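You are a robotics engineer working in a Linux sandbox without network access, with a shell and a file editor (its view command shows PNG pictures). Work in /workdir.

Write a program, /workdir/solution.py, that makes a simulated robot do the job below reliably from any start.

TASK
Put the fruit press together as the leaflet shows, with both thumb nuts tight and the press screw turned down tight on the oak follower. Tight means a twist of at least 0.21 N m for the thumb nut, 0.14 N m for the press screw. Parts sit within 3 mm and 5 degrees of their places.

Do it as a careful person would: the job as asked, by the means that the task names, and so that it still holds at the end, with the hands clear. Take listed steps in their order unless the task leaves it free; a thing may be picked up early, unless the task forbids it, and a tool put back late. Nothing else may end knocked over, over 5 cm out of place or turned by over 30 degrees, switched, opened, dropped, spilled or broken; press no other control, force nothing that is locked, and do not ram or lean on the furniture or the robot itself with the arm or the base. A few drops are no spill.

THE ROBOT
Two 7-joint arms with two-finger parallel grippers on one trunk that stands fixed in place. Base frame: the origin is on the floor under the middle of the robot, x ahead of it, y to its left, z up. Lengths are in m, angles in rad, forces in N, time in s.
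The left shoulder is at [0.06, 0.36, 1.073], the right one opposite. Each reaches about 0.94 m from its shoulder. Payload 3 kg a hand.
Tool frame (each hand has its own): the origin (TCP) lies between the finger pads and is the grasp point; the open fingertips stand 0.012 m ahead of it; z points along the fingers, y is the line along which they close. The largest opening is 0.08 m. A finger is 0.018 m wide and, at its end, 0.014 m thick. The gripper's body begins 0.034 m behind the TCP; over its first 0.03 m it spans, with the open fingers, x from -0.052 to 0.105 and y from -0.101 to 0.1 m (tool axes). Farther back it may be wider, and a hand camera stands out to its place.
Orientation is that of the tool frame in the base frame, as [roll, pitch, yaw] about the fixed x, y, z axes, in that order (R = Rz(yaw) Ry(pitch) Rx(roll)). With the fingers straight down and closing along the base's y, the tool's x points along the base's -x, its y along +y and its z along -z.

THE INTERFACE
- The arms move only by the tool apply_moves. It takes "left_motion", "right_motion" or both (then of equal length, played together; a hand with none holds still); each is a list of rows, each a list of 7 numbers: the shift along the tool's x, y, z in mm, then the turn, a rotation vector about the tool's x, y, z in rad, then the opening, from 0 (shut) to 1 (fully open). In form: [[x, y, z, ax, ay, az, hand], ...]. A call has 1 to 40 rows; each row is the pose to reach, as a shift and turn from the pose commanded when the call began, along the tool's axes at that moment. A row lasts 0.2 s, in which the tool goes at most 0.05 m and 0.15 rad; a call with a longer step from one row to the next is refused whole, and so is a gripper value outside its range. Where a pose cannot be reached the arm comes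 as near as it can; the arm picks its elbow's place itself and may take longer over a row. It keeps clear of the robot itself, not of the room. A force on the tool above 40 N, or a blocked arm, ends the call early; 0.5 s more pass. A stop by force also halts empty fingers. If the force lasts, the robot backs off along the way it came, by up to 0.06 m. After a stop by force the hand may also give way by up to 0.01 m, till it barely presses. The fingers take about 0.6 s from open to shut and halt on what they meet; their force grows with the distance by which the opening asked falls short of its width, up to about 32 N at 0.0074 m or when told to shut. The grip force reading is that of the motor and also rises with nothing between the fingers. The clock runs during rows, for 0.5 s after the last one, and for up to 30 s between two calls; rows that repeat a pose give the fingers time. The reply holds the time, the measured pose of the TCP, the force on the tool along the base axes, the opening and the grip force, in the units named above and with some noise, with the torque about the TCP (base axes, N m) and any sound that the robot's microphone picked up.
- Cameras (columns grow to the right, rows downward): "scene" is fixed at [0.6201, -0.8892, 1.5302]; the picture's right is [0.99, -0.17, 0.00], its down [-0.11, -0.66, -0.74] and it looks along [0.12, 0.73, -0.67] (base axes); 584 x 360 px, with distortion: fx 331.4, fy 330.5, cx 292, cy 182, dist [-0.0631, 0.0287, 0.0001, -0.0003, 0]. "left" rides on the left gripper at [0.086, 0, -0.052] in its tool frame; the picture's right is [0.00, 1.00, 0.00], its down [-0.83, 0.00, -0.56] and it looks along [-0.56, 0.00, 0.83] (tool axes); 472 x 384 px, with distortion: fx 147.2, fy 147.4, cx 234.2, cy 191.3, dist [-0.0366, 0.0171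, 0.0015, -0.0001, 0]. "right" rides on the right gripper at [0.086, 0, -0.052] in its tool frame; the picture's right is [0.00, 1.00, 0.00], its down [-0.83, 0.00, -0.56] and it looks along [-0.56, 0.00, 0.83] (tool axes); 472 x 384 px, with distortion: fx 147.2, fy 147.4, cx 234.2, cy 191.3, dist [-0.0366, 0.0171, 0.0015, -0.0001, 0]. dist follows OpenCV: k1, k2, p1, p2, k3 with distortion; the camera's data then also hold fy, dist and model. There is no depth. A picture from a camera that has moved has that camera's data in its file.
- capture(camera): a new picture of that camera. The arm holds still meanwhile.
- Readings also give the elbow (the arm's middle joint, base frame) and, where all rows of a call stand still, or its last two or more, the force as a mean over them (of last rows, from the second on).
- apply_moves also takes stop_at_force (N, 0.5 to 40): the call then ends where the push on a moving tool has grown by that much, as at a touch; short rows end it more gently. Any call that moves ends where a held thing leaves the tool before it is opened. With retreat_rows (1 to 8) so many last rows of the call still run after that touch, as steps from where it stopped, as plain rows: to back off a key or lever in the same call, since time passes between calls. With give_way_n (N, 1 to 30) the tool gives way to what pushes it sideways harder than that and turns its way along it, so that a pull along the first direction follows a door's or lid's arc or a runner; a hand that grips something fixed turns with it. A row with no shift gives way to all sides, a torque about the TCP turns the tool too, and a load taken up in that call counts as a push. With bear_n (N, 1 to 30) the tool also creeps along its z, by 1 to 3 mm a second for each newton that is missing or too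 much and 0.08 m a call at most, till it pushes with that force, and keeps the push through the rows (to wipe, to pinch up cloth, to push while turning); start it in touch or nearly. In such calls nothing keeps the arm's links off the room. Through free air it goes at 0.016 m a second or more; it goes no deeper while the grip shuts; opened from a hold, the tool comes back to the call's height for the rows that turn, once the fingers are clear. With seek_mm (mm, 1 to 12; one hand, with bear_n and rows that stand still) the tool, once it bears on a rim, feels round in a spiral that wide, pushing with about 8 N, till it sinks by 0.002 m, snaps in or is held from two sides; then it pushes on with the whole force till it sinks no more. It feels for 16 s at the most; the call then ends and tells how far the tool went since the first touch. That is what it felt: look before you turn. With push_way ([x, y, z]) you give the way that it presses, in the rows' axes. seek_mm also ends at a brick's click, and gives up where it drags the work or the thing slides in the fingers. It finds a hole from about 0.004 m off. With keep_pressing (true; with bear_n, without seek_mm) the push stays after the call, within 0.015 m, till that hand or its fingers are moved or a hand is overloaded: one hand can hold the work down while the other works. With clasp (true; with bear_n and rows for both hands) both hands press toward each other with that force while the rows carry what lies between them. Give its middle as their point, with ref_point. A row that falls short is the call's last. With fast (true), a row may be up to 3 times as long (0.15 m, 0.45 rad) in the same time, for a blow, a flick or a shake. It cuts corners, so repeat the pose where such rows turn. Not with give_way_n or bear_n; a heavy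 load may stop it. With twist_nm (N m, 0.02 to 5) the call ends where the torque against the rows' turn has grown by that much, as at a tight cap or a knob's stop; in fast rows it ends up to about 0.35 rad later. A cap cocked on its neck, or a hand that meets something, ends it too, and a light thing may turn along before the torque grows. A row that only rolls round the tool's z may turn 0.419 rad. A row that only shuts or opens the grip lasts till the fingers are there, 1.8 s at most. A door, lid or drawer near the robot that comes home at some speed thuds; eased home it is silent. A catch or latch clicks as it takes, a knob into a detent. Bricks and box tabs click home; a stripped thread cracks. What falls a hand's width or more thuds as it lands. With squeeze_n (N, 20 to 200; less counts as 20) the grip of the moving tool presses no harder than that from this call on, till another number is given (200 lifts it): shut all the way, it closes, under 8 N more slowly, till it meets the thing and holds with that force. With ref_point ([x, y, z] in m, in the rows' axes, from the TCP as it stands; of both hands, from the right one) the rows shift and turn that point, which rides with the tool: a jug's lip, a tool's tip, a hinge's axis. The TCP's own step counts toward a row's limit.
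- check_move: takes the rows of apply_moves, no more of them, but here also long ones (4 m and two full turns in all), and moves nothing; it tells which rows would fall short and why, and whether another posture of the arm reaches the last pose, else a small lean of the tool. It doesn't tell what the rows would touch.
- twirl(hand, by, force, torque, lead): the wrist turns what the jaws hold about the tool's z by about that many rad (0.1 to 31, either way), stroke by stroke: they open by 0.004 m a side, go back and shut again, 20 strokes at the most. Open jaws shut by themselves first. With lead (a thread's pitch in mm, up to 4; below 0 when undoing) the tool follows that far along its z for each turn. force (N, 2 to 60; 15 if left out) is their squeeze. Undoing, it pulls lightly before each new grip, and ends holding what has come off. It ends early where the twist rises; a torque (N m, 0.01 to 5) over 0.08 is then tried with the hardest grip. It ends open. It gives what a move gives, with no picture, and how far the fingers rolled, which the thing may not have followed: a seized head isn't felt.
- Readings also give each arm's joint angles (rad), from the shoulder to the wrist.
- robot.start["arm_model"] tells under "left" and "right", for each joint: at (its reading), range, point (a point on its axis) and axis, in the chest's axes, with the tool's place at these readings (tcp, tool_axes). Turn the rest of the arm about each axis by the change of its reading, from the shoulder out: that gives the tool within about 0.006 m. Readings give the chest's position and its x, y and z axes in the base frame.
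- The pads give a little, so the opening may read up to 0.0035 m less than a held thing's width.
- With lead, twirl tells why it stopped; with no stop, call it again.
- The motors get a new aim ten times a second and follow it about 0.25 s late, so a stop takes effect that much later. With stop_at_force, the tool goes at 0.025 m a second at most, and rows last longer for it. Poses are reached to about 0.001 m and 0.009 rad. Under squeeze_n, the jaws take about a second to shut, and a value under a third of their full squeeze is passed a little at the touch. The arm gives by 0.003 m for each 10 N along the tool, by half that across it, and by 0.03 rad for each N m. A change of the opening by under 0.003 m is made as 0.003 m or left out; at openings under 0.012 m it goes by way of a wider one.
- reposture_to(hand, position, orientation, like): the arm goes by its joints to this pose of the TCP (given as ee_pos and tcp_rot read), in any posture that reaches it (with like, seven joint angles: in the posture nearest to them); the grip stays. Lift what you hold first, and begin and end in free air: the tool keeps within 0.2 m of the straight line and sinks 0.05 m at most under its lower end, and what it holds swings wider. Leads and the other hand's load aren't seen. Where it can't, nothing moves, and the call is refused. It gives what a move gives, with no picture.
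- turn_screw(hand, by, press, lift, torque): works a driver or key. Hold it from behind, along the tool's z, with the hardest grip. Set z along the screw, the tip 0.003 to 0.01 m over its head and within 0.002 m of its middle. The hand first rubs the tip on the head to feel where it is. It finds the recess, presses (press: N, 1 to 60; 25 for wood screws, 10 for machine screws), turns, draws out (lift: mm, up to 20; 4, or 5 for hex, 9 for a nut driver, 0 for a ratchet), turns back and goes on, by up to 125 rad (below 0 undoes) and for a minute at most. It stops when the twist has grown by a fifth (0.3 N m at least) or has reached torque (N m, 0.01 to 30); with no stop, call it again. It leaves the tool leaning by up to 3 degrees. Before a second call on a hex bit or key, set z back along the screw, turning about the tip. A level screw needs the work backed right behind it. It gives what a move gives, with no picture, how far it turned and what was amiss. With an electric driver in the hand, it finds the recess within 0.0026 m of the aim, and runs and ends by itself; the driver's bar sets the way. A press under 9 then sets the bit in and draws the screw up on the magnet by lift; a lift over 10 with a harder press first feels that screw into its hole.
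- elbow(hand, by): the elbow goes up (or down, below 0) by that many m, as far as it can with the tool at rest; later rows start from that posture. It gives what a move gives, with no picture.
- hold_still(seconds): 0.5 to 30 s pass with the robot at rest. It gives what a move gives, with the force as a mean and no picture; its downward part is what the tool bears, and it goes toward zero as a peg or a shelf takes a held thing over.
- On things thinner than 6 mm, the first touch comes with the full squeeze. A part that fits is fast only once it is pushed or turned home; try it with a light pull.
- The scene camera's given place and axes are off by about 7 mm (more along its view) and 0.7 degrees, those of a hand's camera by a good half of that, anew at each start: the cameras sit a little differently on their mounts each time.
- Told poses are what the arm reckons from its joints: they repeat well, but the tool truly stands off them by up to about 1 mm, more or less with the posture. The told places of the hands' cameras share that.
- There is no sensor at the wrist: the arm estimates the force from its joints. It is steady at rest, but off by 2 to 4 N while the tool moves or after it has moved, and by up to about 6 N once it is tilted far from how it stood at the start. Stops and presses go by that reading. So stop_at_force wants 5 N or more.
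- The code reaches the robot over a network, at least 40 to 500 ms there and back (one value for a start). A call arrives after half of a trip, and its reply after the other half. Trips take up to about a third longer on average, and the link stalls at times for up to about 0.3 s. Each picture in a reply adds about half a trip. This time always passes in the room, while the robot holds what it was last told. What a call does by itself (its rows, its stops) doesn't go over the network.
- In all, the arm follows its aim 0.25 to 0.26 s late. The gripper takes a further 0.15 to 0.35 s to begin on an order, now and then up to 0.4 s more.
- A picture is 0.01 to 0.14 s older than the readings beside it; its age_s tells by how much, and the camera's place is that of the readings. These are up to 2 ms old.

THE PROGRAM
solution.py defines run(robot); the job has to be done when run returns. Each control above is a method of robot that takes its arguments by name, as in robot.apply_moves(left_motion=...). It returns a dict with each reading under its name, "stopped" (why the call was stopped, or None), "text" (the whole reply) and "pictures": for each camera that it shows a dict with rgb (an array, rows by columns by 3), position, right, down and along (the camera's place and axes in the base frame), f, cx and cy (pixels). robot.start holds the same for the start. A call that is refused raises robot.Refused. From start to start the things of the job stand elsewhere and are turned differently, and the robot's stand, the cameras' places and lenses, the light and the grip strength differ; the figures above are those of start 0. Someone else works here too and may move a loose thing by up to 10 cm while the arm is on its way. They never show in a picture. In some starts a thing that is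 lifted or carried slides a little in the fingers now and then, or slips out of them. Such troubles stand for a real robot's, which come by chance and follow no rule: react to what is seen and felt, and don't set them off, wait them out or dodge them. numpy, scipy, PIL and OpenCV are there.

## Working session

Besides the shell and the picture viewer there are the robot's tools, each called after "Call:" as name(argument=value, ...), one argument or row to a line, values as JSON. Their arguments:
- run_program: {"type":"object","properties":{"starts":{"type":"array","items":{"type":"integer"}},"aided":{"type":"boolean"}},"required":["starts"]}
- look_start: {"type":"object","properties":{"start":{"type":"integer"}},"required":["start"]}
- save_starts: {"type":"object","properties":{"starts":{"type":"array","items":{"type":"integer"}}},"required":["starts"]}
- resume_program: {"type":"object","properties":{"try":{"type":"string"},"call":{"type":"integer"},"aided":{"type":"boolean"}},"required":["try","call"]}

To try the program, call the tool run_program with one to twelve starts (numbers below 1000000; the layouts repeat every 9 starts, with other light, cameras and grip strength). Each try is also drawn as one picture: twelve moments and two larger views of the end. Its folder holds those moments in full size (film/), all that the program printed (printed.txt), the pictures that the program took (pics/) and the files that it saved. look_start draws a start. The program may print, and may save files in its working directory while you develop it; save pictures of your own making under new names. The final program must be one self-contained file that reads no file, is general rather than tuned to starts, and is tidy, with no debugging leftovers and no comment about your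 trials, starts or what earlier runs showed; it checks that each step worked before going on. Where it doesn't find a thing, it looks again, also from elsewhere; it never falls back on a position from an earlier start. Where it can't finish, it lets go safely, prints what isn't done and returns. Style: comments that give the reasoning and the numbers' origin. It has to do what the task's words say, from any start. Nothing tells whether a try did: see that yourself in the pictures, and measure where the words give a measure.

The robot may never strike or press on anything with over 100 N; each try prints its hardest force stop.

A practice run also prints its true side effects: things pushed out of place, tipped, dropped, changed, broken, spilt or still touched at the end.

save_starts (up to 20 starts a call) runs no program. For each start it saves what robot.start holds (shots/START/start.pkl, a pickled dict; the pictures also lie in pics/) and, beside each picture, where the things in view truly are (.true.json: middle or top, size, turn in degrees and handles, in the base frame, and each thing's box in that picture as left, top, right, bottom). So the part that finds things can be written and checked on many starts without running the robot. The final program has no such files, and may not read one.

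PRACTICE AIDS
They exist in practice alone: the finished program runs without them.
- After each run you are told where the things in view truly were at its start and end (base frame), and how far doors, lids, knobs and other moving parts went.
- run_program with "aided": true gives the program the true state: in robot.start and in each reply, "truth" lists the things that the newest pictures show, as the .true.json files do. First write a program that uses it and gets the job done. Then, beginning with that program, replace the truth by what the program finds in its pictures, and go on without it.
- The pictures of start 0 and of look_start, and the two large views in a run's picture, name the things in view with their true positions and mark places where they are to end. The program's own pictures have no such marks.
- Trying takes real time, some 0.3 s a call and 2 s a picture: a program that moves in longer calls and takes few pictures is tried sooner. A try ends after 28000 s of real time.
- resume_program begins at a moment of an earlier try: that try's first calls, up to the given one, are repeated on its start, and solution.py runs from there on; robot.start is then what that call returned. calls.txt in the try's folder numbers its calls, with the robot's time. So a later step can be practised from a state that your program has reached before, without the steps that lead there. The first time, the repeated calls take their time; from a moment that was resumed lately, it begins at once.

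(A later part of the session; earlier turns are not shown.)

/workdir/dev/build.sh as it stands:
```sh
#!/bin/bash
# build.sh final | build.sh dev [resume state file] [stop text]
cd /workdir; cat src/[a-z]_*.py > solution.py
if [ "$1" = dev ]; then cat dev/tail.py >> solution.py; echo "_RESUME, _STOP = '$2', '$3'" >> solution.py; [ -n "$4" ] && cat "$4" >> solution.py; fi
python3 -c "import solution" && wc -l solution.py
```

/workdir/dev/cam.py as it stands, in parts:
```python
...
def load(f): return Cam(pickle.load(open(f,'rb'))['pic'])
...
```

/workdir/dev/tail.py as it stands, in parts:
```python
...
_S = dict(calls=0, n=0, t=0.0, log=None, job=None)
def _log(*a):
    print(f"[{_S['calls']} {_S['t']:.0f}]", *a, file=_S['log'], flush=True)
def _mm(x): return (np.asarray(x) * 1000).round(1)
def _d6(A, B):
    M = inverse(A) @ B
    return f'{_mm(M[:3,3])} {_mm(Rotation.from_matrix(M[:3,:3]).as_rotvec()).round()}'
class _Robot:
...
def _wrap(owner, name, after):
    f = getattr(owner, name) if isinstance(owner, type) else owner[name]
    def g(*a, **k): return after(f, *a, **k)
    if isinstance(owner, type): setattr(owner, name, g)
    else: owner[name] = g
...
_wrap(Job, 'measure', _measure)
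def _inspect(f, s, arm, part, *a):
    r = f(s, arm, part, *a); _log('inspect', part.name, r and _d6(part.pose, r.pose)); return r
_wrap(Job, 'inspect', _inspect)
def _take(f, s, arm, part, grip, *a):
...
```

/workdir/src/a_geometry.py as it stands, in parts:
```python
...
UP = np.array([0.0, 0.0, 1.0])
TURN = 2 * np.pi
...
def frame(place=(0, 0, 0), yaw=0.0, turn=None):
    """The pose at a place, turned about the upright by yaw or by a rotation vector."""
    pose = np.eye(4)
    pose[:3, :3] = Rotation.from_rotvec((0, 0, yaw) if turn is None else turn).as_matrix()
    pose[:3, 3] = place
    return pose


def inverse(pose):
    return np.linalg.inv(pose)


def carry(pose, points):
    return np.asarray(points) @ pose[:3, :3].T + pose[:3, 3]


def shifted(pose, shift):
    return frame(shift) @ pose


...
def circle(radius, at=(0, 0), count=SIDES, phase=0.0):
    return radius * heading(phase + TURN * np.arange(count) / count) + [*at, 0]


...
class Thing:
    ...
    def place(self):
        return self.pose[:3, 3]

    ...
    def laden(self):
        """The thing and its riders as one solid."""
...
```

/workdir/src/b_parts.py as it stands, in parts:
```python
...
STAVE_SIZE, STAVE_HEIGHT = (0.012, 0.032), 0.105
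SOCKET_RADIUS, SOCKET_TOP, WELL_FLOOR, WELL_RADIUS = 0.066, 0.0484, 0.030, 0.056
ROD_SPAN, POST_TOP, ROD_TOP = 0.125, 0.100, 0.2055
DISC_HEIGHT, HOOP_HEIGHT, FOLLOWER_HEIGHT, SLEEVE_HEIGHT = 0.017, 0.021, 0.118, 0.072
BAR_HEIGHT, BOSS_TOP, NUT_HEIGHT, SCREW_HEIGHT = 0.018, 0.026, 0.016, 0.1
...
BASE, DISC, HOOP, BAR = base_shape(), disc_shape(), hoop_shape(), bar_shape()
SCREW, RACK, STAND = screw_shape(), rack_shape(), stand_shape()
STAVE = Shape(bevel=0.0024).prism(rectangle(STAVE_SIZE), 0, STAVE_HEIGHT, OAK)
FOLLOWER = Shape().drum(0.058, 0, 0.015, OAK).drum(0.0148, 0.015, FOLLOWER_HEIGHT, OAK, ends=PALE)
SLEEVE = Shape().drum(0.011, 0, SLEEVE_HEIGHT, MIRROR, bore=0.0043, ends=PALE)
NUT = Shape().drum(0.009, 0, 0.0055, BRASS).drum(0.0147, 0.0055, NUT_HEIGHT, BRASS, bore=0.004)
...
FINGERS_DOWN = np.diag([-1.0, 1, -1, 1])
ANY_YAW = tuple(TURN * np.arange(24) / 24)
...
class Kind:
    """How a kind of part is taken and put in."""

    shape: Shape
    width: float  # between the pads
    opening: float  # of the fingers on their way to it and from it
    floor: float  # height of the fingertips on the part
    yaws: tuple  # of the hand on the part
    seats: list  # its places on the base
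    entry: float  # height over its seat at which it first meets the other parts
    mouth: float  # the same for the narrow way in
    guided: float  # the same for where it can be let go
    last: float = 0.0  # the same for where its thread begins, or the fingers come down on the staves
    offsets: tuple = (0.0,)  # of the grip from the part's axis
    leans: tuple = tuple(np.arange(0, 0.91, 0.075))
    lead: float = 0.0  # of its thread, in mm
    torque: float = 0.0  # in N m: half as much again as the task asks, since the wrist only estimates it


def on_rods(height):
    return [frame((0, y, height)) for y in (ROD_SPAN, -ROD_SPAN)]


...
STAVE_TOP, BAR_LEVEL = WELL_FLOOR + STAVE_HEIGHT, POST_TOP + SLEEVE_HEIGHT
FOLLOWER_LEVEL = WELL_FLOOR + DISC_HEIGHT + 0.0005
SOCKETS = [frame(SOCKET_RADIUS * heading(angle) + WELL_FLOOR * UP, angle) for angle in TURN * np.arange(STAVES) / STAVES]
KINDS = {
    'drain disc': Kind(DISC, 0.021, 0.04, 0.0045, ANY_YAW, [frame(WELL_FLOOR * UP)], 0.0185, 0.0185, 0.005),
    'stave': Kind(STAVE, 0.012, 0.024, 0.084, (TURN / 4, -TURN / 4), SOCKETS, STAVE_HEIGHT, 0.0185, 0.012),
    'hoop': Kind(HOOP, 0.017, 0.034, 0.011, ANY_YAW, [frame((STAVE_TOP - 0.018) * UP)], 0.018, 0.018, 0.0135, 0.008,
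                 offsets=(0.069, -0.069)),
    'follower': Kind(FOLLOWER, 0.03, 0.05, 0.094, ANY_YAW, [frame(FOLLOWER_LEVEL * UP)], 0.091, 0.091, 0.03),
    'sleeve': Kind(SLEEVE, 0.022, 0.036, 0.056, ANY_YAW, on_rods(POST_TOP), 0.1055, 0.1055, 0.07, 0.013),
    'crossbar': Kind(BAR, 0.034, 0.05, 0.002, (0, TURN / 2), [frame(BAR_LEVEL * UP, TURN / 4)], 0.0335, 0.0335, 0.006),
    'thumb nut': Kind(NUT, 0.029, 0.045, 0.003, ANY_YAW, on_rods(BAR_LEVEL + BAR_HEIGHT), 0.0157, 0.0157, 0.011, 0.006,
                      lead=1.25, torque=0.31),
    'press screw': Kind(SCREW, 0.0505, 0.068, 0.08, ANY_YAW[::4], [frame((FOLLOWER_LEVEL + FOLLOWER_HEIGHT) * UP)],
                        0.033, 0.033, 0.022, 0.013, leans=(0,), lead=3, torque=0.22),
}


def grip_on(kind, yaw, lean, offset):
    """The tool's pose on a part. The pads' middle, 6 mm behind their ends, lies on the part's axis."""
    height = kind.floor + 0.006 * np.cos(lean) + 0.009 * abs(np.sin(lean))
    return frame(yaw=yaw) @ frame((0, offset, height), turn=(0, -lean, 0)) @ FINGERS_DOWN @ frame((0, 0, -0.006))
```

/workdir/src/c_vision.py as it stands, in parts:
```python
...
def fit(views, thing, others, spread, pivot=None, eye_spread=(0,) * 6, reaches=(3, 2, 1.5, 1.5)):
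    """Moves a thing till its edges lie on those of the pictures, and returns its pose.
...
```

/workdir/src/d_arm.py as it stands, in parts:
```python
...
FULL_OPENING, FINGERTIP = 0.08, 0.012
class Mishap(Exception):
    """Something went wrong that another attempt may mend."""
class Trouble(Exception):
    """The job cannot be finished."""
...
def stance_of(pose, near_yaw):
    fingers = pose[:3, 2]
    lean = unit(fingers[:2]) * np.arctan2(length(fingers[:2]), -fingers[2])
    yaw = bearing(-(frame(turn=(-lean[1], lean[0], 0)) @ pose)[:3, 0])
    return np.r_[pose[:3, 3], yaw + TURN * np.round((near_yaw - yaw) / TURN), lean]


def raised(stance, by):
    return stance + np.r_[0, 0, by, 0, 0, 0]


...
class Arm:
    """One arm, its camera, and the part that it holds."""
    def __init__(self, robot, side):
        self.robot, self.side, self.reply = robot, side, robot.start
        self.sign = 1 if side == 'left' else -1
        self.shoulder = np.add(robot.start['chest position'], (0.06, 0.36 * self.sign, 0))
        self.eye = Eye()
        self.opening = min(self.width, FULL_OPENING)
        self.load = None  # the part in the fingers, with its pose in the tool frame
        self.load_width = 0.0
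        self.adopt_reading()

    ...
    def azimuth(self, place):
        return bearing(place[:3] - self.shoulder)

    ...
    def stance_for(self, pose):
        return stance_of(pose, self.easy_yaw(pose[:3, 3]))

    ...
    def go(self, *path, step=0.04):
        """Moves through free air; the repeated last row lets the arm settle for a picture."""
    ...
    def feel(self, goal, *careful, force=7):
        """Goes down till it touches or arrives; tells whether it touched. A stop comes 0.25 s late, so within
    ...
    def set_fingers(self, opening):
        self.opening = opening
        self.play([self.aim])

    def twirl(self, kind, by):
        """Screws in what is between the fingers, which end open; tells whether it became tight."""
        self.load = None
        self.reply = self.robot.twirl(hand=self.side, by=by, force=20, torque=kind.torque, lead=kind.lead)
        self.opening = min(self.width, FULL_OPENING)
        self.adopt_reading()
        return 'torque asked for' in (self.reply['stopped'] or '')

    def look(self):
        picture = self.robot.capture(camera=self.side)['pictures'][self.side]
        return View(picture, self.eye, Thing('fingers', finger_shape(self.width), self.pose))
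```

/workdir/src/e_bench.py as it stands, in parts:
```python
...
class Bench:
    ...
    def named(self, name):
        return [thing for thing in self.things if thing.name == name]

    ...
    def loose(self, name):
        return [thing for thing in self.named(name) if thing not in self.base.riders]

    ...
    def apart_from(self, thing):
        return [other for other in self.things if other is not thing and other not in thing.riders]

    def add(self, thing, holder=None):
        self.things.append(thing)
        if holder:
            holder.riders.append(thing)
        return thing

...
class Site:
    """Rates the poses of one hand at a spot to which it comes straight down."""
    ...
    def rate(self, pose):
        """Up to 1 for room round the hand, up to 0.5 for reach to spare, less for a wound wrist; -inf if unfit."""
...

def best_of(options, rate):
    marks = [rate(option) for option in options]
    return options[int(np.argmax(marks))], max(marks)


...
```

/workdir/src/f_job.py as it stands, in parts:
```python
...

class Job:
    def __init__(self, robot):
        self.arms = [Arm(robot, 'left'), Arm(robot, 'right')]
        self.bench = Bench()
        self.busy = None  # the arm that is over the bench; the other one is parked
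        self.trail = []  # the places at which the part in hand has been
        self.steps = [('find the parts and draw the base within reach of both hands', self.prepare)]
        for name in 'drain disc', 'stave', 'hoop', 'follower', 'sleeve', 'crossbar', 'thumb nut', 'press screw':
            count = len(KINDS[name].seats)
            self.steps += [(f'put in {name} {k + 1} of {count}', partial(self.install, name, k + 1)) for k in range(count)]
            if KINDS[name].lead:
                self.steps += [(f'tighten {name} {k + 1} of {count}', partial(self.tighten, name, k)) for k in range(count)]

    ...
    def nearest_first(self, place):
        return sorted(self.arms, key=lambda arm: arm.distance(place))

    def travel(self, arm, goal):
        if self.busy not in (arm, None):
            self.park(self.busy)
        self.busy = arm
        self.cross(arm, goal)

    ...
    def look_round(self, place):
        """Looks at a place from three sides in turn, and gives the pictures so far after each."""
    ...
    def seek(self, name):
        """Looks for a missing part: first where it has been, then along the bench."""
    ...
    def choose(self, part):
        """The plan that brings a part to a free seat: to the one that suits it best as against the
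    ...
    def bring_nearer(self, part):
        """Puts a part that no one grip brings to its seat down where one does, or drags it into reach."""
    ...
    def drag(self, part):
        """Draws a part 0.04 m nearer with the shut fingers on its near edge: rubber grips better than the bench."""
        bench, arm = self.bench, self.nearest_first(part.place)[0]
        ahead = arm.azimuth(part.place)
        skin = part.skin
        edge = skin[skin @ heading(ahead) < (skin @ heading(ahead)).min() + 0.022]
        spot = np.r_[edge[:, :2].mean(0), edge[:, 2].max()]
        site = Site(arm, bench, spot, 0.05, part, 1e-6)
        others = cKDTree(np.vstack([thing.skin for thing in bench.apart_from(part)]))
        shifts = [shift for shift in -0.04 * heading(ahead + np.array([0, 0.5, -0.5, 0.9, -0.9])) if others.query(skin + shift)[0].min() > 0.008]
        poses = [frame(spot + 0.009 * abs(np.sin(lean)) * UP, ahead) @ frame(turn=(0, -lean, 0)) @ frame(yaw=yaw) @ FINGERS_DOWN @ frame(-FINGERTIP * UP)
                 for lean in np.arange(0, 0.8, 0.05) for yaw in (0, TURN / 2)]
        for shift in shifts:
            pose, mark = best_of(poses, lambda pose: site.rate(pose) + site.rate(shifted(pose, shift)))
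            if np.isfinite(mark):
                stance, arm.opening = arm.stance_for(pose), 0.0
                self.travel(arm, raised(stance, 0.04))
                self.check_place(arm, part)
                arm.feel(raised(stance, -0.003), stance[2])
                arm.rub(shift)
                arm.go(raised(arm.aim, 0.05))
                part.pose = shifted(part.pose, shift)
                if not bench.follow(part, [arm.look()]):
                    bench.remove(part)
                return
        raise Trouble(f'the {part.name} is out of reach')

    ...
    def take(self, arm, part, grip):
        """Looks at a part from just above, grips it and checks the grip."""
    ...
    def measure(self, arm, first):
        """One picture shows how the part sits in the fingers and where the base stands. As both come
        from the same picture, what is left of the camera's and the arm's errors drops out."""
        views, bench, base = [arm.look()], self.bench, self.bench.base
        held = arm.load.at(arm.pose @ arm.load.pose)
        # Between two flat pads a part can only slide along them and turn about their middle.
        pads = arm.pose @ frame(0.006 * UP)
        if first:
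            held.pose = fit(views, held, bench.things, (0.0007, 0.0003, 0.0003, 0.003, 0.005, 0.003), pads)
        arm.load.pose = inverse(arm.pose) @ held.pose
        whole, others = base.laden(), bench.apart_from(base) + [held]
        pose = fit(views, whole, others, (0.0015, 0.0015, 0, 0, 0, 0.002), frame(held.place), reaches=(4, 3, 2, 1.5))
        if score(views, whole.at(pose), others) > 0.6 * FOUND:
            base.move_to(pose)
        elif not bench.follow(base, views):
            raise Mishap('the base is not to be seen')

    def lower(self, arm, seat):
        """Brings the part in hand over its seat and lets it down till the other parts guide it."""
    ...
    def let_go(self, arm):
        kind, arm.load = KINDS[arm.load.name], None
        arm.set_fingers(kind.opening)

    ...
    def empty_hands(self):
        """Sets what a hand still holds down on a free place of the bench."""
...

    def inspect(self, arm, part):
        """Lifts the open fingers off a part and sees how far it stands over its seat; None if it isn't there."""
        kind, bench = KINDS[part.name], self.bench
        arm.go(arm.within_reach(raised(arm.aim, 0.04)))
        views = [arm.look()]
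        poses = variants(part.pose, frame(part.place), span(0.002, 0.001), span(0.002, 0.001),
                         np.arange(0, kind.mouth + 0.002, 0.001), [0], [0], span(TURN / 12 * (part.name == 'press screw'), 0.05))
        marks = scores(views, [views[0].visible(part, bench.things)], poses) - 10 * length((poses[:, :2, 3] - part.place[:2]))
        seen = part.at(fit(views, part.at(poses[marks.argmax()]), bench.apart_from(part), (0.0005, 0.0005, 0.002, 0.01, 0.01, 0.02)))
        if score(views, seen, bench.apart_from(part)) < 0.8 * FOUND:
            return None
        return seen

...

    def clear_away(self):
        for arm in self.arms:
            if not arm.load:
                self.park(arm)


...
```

View /workdir/tmp/a.png

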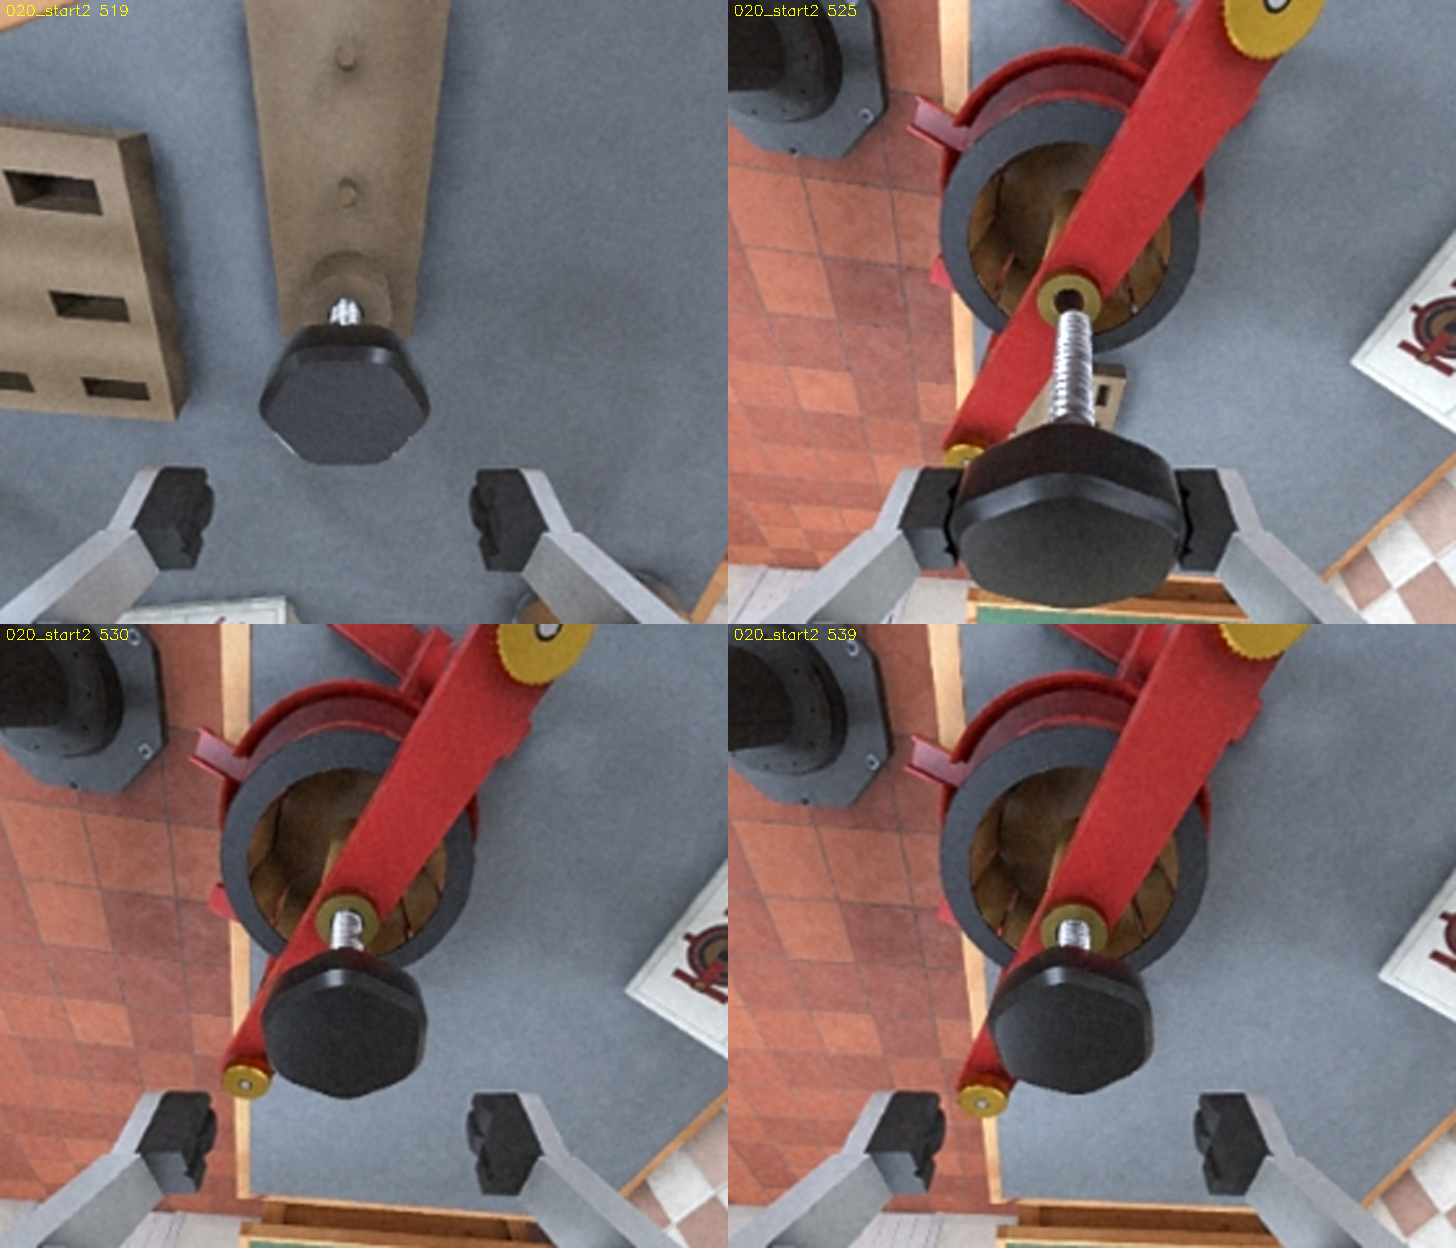

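```bash
cd /workdir && python3 - <<'E'
import sys,re; sys.path.insert(0,'dev'); from ed import sub
s=open('src/f_job.py').read()
i,j=s.index("    def inspect(self"),s.index("    def clear_away")
s=s[:i]+'''    def touch(self, spot, rise):
        """Presses the shut fingers down toward a spot with 20 N; returns how far above it they are held up."""
        for arm in self.nearest_first(spot):
            site = Site(arm, self.bench, spot, rise)
            pose, mark = best_of(fingertip_poses(arm, spot, (0, 0.1, 0.2, 0.3), ANY_YAW), lambda pose: site.rate(pose) - 30 * pose[2, 2])
            if np.isfinite(mark):
                stance, arm.opening = arm.stance_for(pose), 0.0
                self.travel(arm, raised(stance, rise))
                arm.feel(raised(stance, -0.012), *stance[2] + np.arange(-0.012, rise, 0.01), force=20)
                return arm.pose[2, 3] - stance[2]
        raise Trouble('the press is out of reach')

    def press_home(self, part):
        """Presses a part toward its pose, round and round its pressing spots; tells whether it is there."""
        kind, heights = KINDS[part.name], []
        for spot in list(carry(part.pose, kind.tops)) * len(kind.tops):
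            heights.append(self.touch(spot, min(kind.guided, 0.015) + 0.006))
            if len(heights) >= len(kind.tops) and np.abs(heights[-len(kind.tops):]).max() < SEATED:
                return True
        return False

    def install(self, name):
        """Puts one more part of a kind on the base."""
        bench, kind = self.bench, KINDS[name]
        self.empty_hands()
        if len(bench.named(name)) < len(kind.seats):
            self.seek(name)
        part = max(bench.loose(name), key=lambda part: part.place[1])
        self.trail = [part.place]
        plan = self.choose(part)
        if not plan:
            self.bring_nearer(part)
            raise Mishap(f'the {name} had to be brought nearer first')
        arm, seat = plan.arm, inverse(bench.base.pose) @ plan.seat
        self.take(arm, part, plan.grip)
        height = self.lower(arm, seat)
        self.let_go(arm)
        part.pose = bench.base.pose @ seat
        if kind.lead:
            part.pose = shifted(part.pose, height * UP)
        elif len(kind.tops) and abs(height) > SEATED and not self.press_home(part):
            raise Mishap(f'the {name} is not on its seat')
        bench.add(part, bench.base)
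        self.trail = []

    def tighten(self, name, index):
        """Screws a part down till the twist stops the fingers twice running, and feels that it is on its seat."""
        bench, kind = self.bench, KINDS[name]
        part = [rider for rider in bench.base.riders if rider.name == name][index]
        arm = self.nearest_first(part.place)[0]
        site = Site(arm, bench, part.place, 0.03)
        grip, mark = best_of([grip_on(kind, yaw, 0, 0) for yaw in kind.yaws], lambda grip: site.rate(part.pose @ grip))
        if not np.isfinite(mark):
            raise Trouble(f'no hand can stand upright over the {name}')
        arm.opening = kind.opening
        self.travel(arm, raised(arm.stance_for(part.pose @ grip), 0.03))
        self.check_base([arm.look()], part.place)
        # The fingertips keep 1 mm more from the bar than from the bench, as the tool may outrun the thread.
        stance = raised(stance_of(part.pose @ grip, arm.aim[3]) - arm.drift, 0.001)
        arm.go(raised(stance, 0.024))
        arm.feel(stance, force=10)
        # A call makes up to three turns, and either thread has six at most.
        tight = any(arm.twirl(kind, 20) and arm.twirl(kind, 1) for _ in range(4))
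        part.pose = shifted(part.pose, (bench.height + kind.seats[0][2, 3] - part.place[2]) * UP)
        height = self.touch(carry(part.pose, kind.tops[0]), kind.last + 0.008)
        part.pose = shifted(part.pose, max(height, 0) * UP)
        if not tight or abs(height) > SEATED:
            raise Mishap(f'the {name} is not tight on its seat')

'''+s[j:]
open('src/f_job.py','w').write(s)
sub('f_job.py',
"partial(self.install, name, k + 1)","partial(self.install, name)",
"\n\nclass Job:","SEATED = 0.002  # a touch is good to 1 mm, and the task allows 3 mm\n\n\nclass Job:",
"""        whole, others = base.laden(), bench.apart_from(base) + [held]
        pose = fit(views, whole, others, (0.0015, 0.0015, 0, 0, 0, 0.002), frame(held.place), reaches=(4, 3, 2, 1.5))
""","""        self.check_base(views, held.place, held)

    def check_base(self, views, place, *held):
        \"\"\"Brings the base's pose up to date, most exactly at one place. Parts hide much of it, so less proof will do.\"\"\"
        bench, base = self.bench, self.bench.base
        whole, others = base.laden(), [*bench.apart_from(base), *held]
        pose = fit(views, whole, others, (0.0015, 0.0015, 0, 0, 0, 0.002), frame(place), reaches=(4, 3, 2, 1.5))
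""",
"views, bench, base = [arm.look()], self.bench, self.bench.base\n        held","views, bench = [arm.look()], self.bench\n        held",
"""        poses = [frame(spot + 0.009 * abs(np.sin(lean)) * UP, ahead) @ frame(turn=(0, -lean, 0)) @ frame(yaw=yaw) @ FINGERS_DOWN @ frame(-FINGERTIP * UP)
                 for lean in np.arange(0, 0.8, 0.05) for yaw in (0, TURN / 2)]
""","""        poses = fingertip_poses(arm, spot, np.arange(0, 0.8, 0.05), (0, TURN / 2))
""")
sub('e_bench.py',
"def best_of(options","""def fingertip_poses(arm, spot, leans, yaws):
    \"\"\"Poses that set the shut fingertips on a spot, with the fingers pointing away from the shoulder.\"\"\"
    return [frame(spot + 0.009 * np.sin(lean) * UP, arm.azimuth(spot)) @ frame(turn=(0, -lean, 0))
            @ frame(FINGERTIP * UP, yaw) @ FINGERS_DOWN for lean in leans for yaw in yaws]


def best_of(options""")
sub('d_arm.py',"        self.load = None\n        self.reply = self.robot.twirl(hand=self.side, by=by, force=20,","        self.reply = self.robot.twirl(hand=self.side, by=by, force=60,")
s=open('src/b_parts.py').read()
i,j=s.index("KINDS = {"),s.index("def grip_on")
s=s[:i]+'''KINDS = {
    'drain disc': Kind(DISC, 0.021, 0.04, 0.0045, ANY_YAW, [frame(WELL_FLOOR * UP)], [DISC_HEIGHT * UP],
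                       entry=0.0185, mouth=0.0185, guided=0.008),
    'stave': Kind(STAVE, 0.012, 0.024, 0.084, (TURN / 4, -TURN / 4), SOCKETS, [STAVE_HEIGHT * UP],
                  entry=STAVE_HEIGHT, mouth=0.0185, guided=0.012),
    'hoop': Kind(HOOP, 0.017, 0.034, 0.011, ANY_YAW, [frame((STAVE_TOP - 0.018) * UP)],
                 circle(0.069, count=3, phase=TURN / 4) + HOOP_HEIGHT * UP,
                 entry=0.018, mouth=0.018, guided=0.0135, last=0.008, offsets=(0.069, -0.069)),
    'follower': Kind(FOLLOWER, 0.03, 0.05, 0.094, ANY_YAW, [frame(FOLLOWER_LEVEL * UP)], [FOLLOWER_HEIGHT * UP],
                     entry=0.091, mouth=0.091, guided=0.03),
    'sleeve': Kind(SLEEVE, 0.022, 0.036, 0.056, ANY_YAW, on_rods(POST_TOP), [],
                   entry=0.1055, mouth=0.1055, guided=0.07, last=0.013),
    'crossbar': Kind(BAR, 0.034, 0.05, 0.002, (0, TURN / 2), [frame(BAR_LEVEL * UP, TURN / 4)],
                     [(x, 0, BAR_HEIGHT) for x in (0.09, -0.09)], entry=0.0335, mouth=0.0335, guided=0.006),
    'thumb nut': Kind(NUT, 0.029, 0.045, 0.003, ANY_YAW, on_rods(BAR_LEVEL + BAR_HEIGHT), [NUT_HEIGHT * UP],
                      entry=0.0157, mouth=0.0157, guided=0.011, last=0.006, lead=1.25, torque=0.31),
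    'press screw': Kind(SCREW, 0.0505, 0.068, 0.08, ANY_YAW[::4], [frame((FOLLOWER_LEVEL + FOLLOWER_HEIGHT) * UP)],
                        [SCREW_HEIGHT * UP], entry=0.033, mouth=0.033, guided=0.022, last=0.016, lead=3, torque=0.25),
}


'''+s[j:]
open('src/b_parts.py','w').write(s)
sub('b_parts.py',"    seats: list  # its places on the base\n","    seats: list  # its places on the base\n    tops: list  # spots at which the fingers can press it home\n")
sub('dev/tail.py',"""def _inspect(f, s, arm, part, *a):
    r = f(s, arm, part, *a); _log('inspect', part.name, r and _d6(part.pose, r.pose)); return r
_wrap(Job, 'inspect', _inspect)""","""def _touch(f, s, spot, *a):
    r = f(s, spot, *a); _log('touch', spot, _mm(r)); return r
_wrap(Job, 'touch', _touch)""")
E
cat > dev/x2.py <<'E'
class _Dropped(Exception): pass
def _dropper(job, name):
    bench=job.bench; rng=_S['rng']
    job.empty_hands()
    if not bench.loose(name): return
    part=bench.loose(name)[rng.integers(len(bench.loose(name)))]
    plan=job.choose(part)
    if not plan: return
    arm=plan.arm; kind=KINDS[name]
    job.take(arm,part,plan.grip)
    goal=arm.stance_for(shifted(plan.seat,(kind.entry+0.018)*UP)@inverse(arm.load.pose))
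    real=arm.robot; share=min(1,rng.uniform(0.12,1.05)); st=dict(k=None)
    def play(stances,**o):
        if st['k'] is None: st['k']=min(int(share*len(stances)),len(stances)-1); st['at']=stances[min(st['k']+2,len(stances)-1)]
        return Arm.play(arm,stances,**o)
    class R:
        def apply_moves(s,**k):
            for row in k[arm.side+'_motion']:
                if st['k']<=0: row[6]=min(1,(kind.width+0.02)/0.08)
                st['k']-=1
            return real.apply_moves(**k)
    arm.robot=R(); arm.play=play
    try: job.travel(arm,goal)
    except Mishap as e: _log('mishap',e)
    arm.robot=real; del arm.play; arm.load=None; arm.set_fingers(0.08)
    _log('DROPPED',name,round(share,2),st['at'][:3])
    for views in job.look_round(st['at'][:3]): pass
    _log('VIEWED')
def _once(g):
    try: g()
    except (Mishap,Trouble) as e: _log('skip',e)
def _init2(f,s,robot):
    f(s,robot); seed=int(robot.start['pictures']['scene']['rgb'].astype(int).sum()); rng=_S['rng']=np.random.default_rng(seed)
    s.seek=lambda name: None
    I=lambda n:(n,partial(_once,partial(s.install,n))); D=lambda n:(n,partial(_once,partial(_dropper,s,n)))
    if seed%3==0: seq=[I('drain disc')]+[I('stave')]*11+[I('hoop'),I('follower'),D('sleeve'),D('sleeve'),D('thumb nut'),D('thumb nut'),D('press screw'),D('crossbar')]
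    else:
        st=[I('stave')]*6+[D('stave')]*5; st=[st[k] for k in rng.permutation(11)]
        seq=[I('drain disc') if seed%3==1 else D('drain disc')]+st+[D('sleeve'),D('thumb nut'),D('thumb nut'),D('press screw'),D('sleeve'),D('follower'),D('hoop'),D('crossbar')]
    s.steps=s.steps[:1]+seq
_wrap(Job,'__init__',_init2)
TRIES=TRIES[:6]
E
dev/build.sh dev "" "" dev/x2.py
```

```text
1624 solution.py
```

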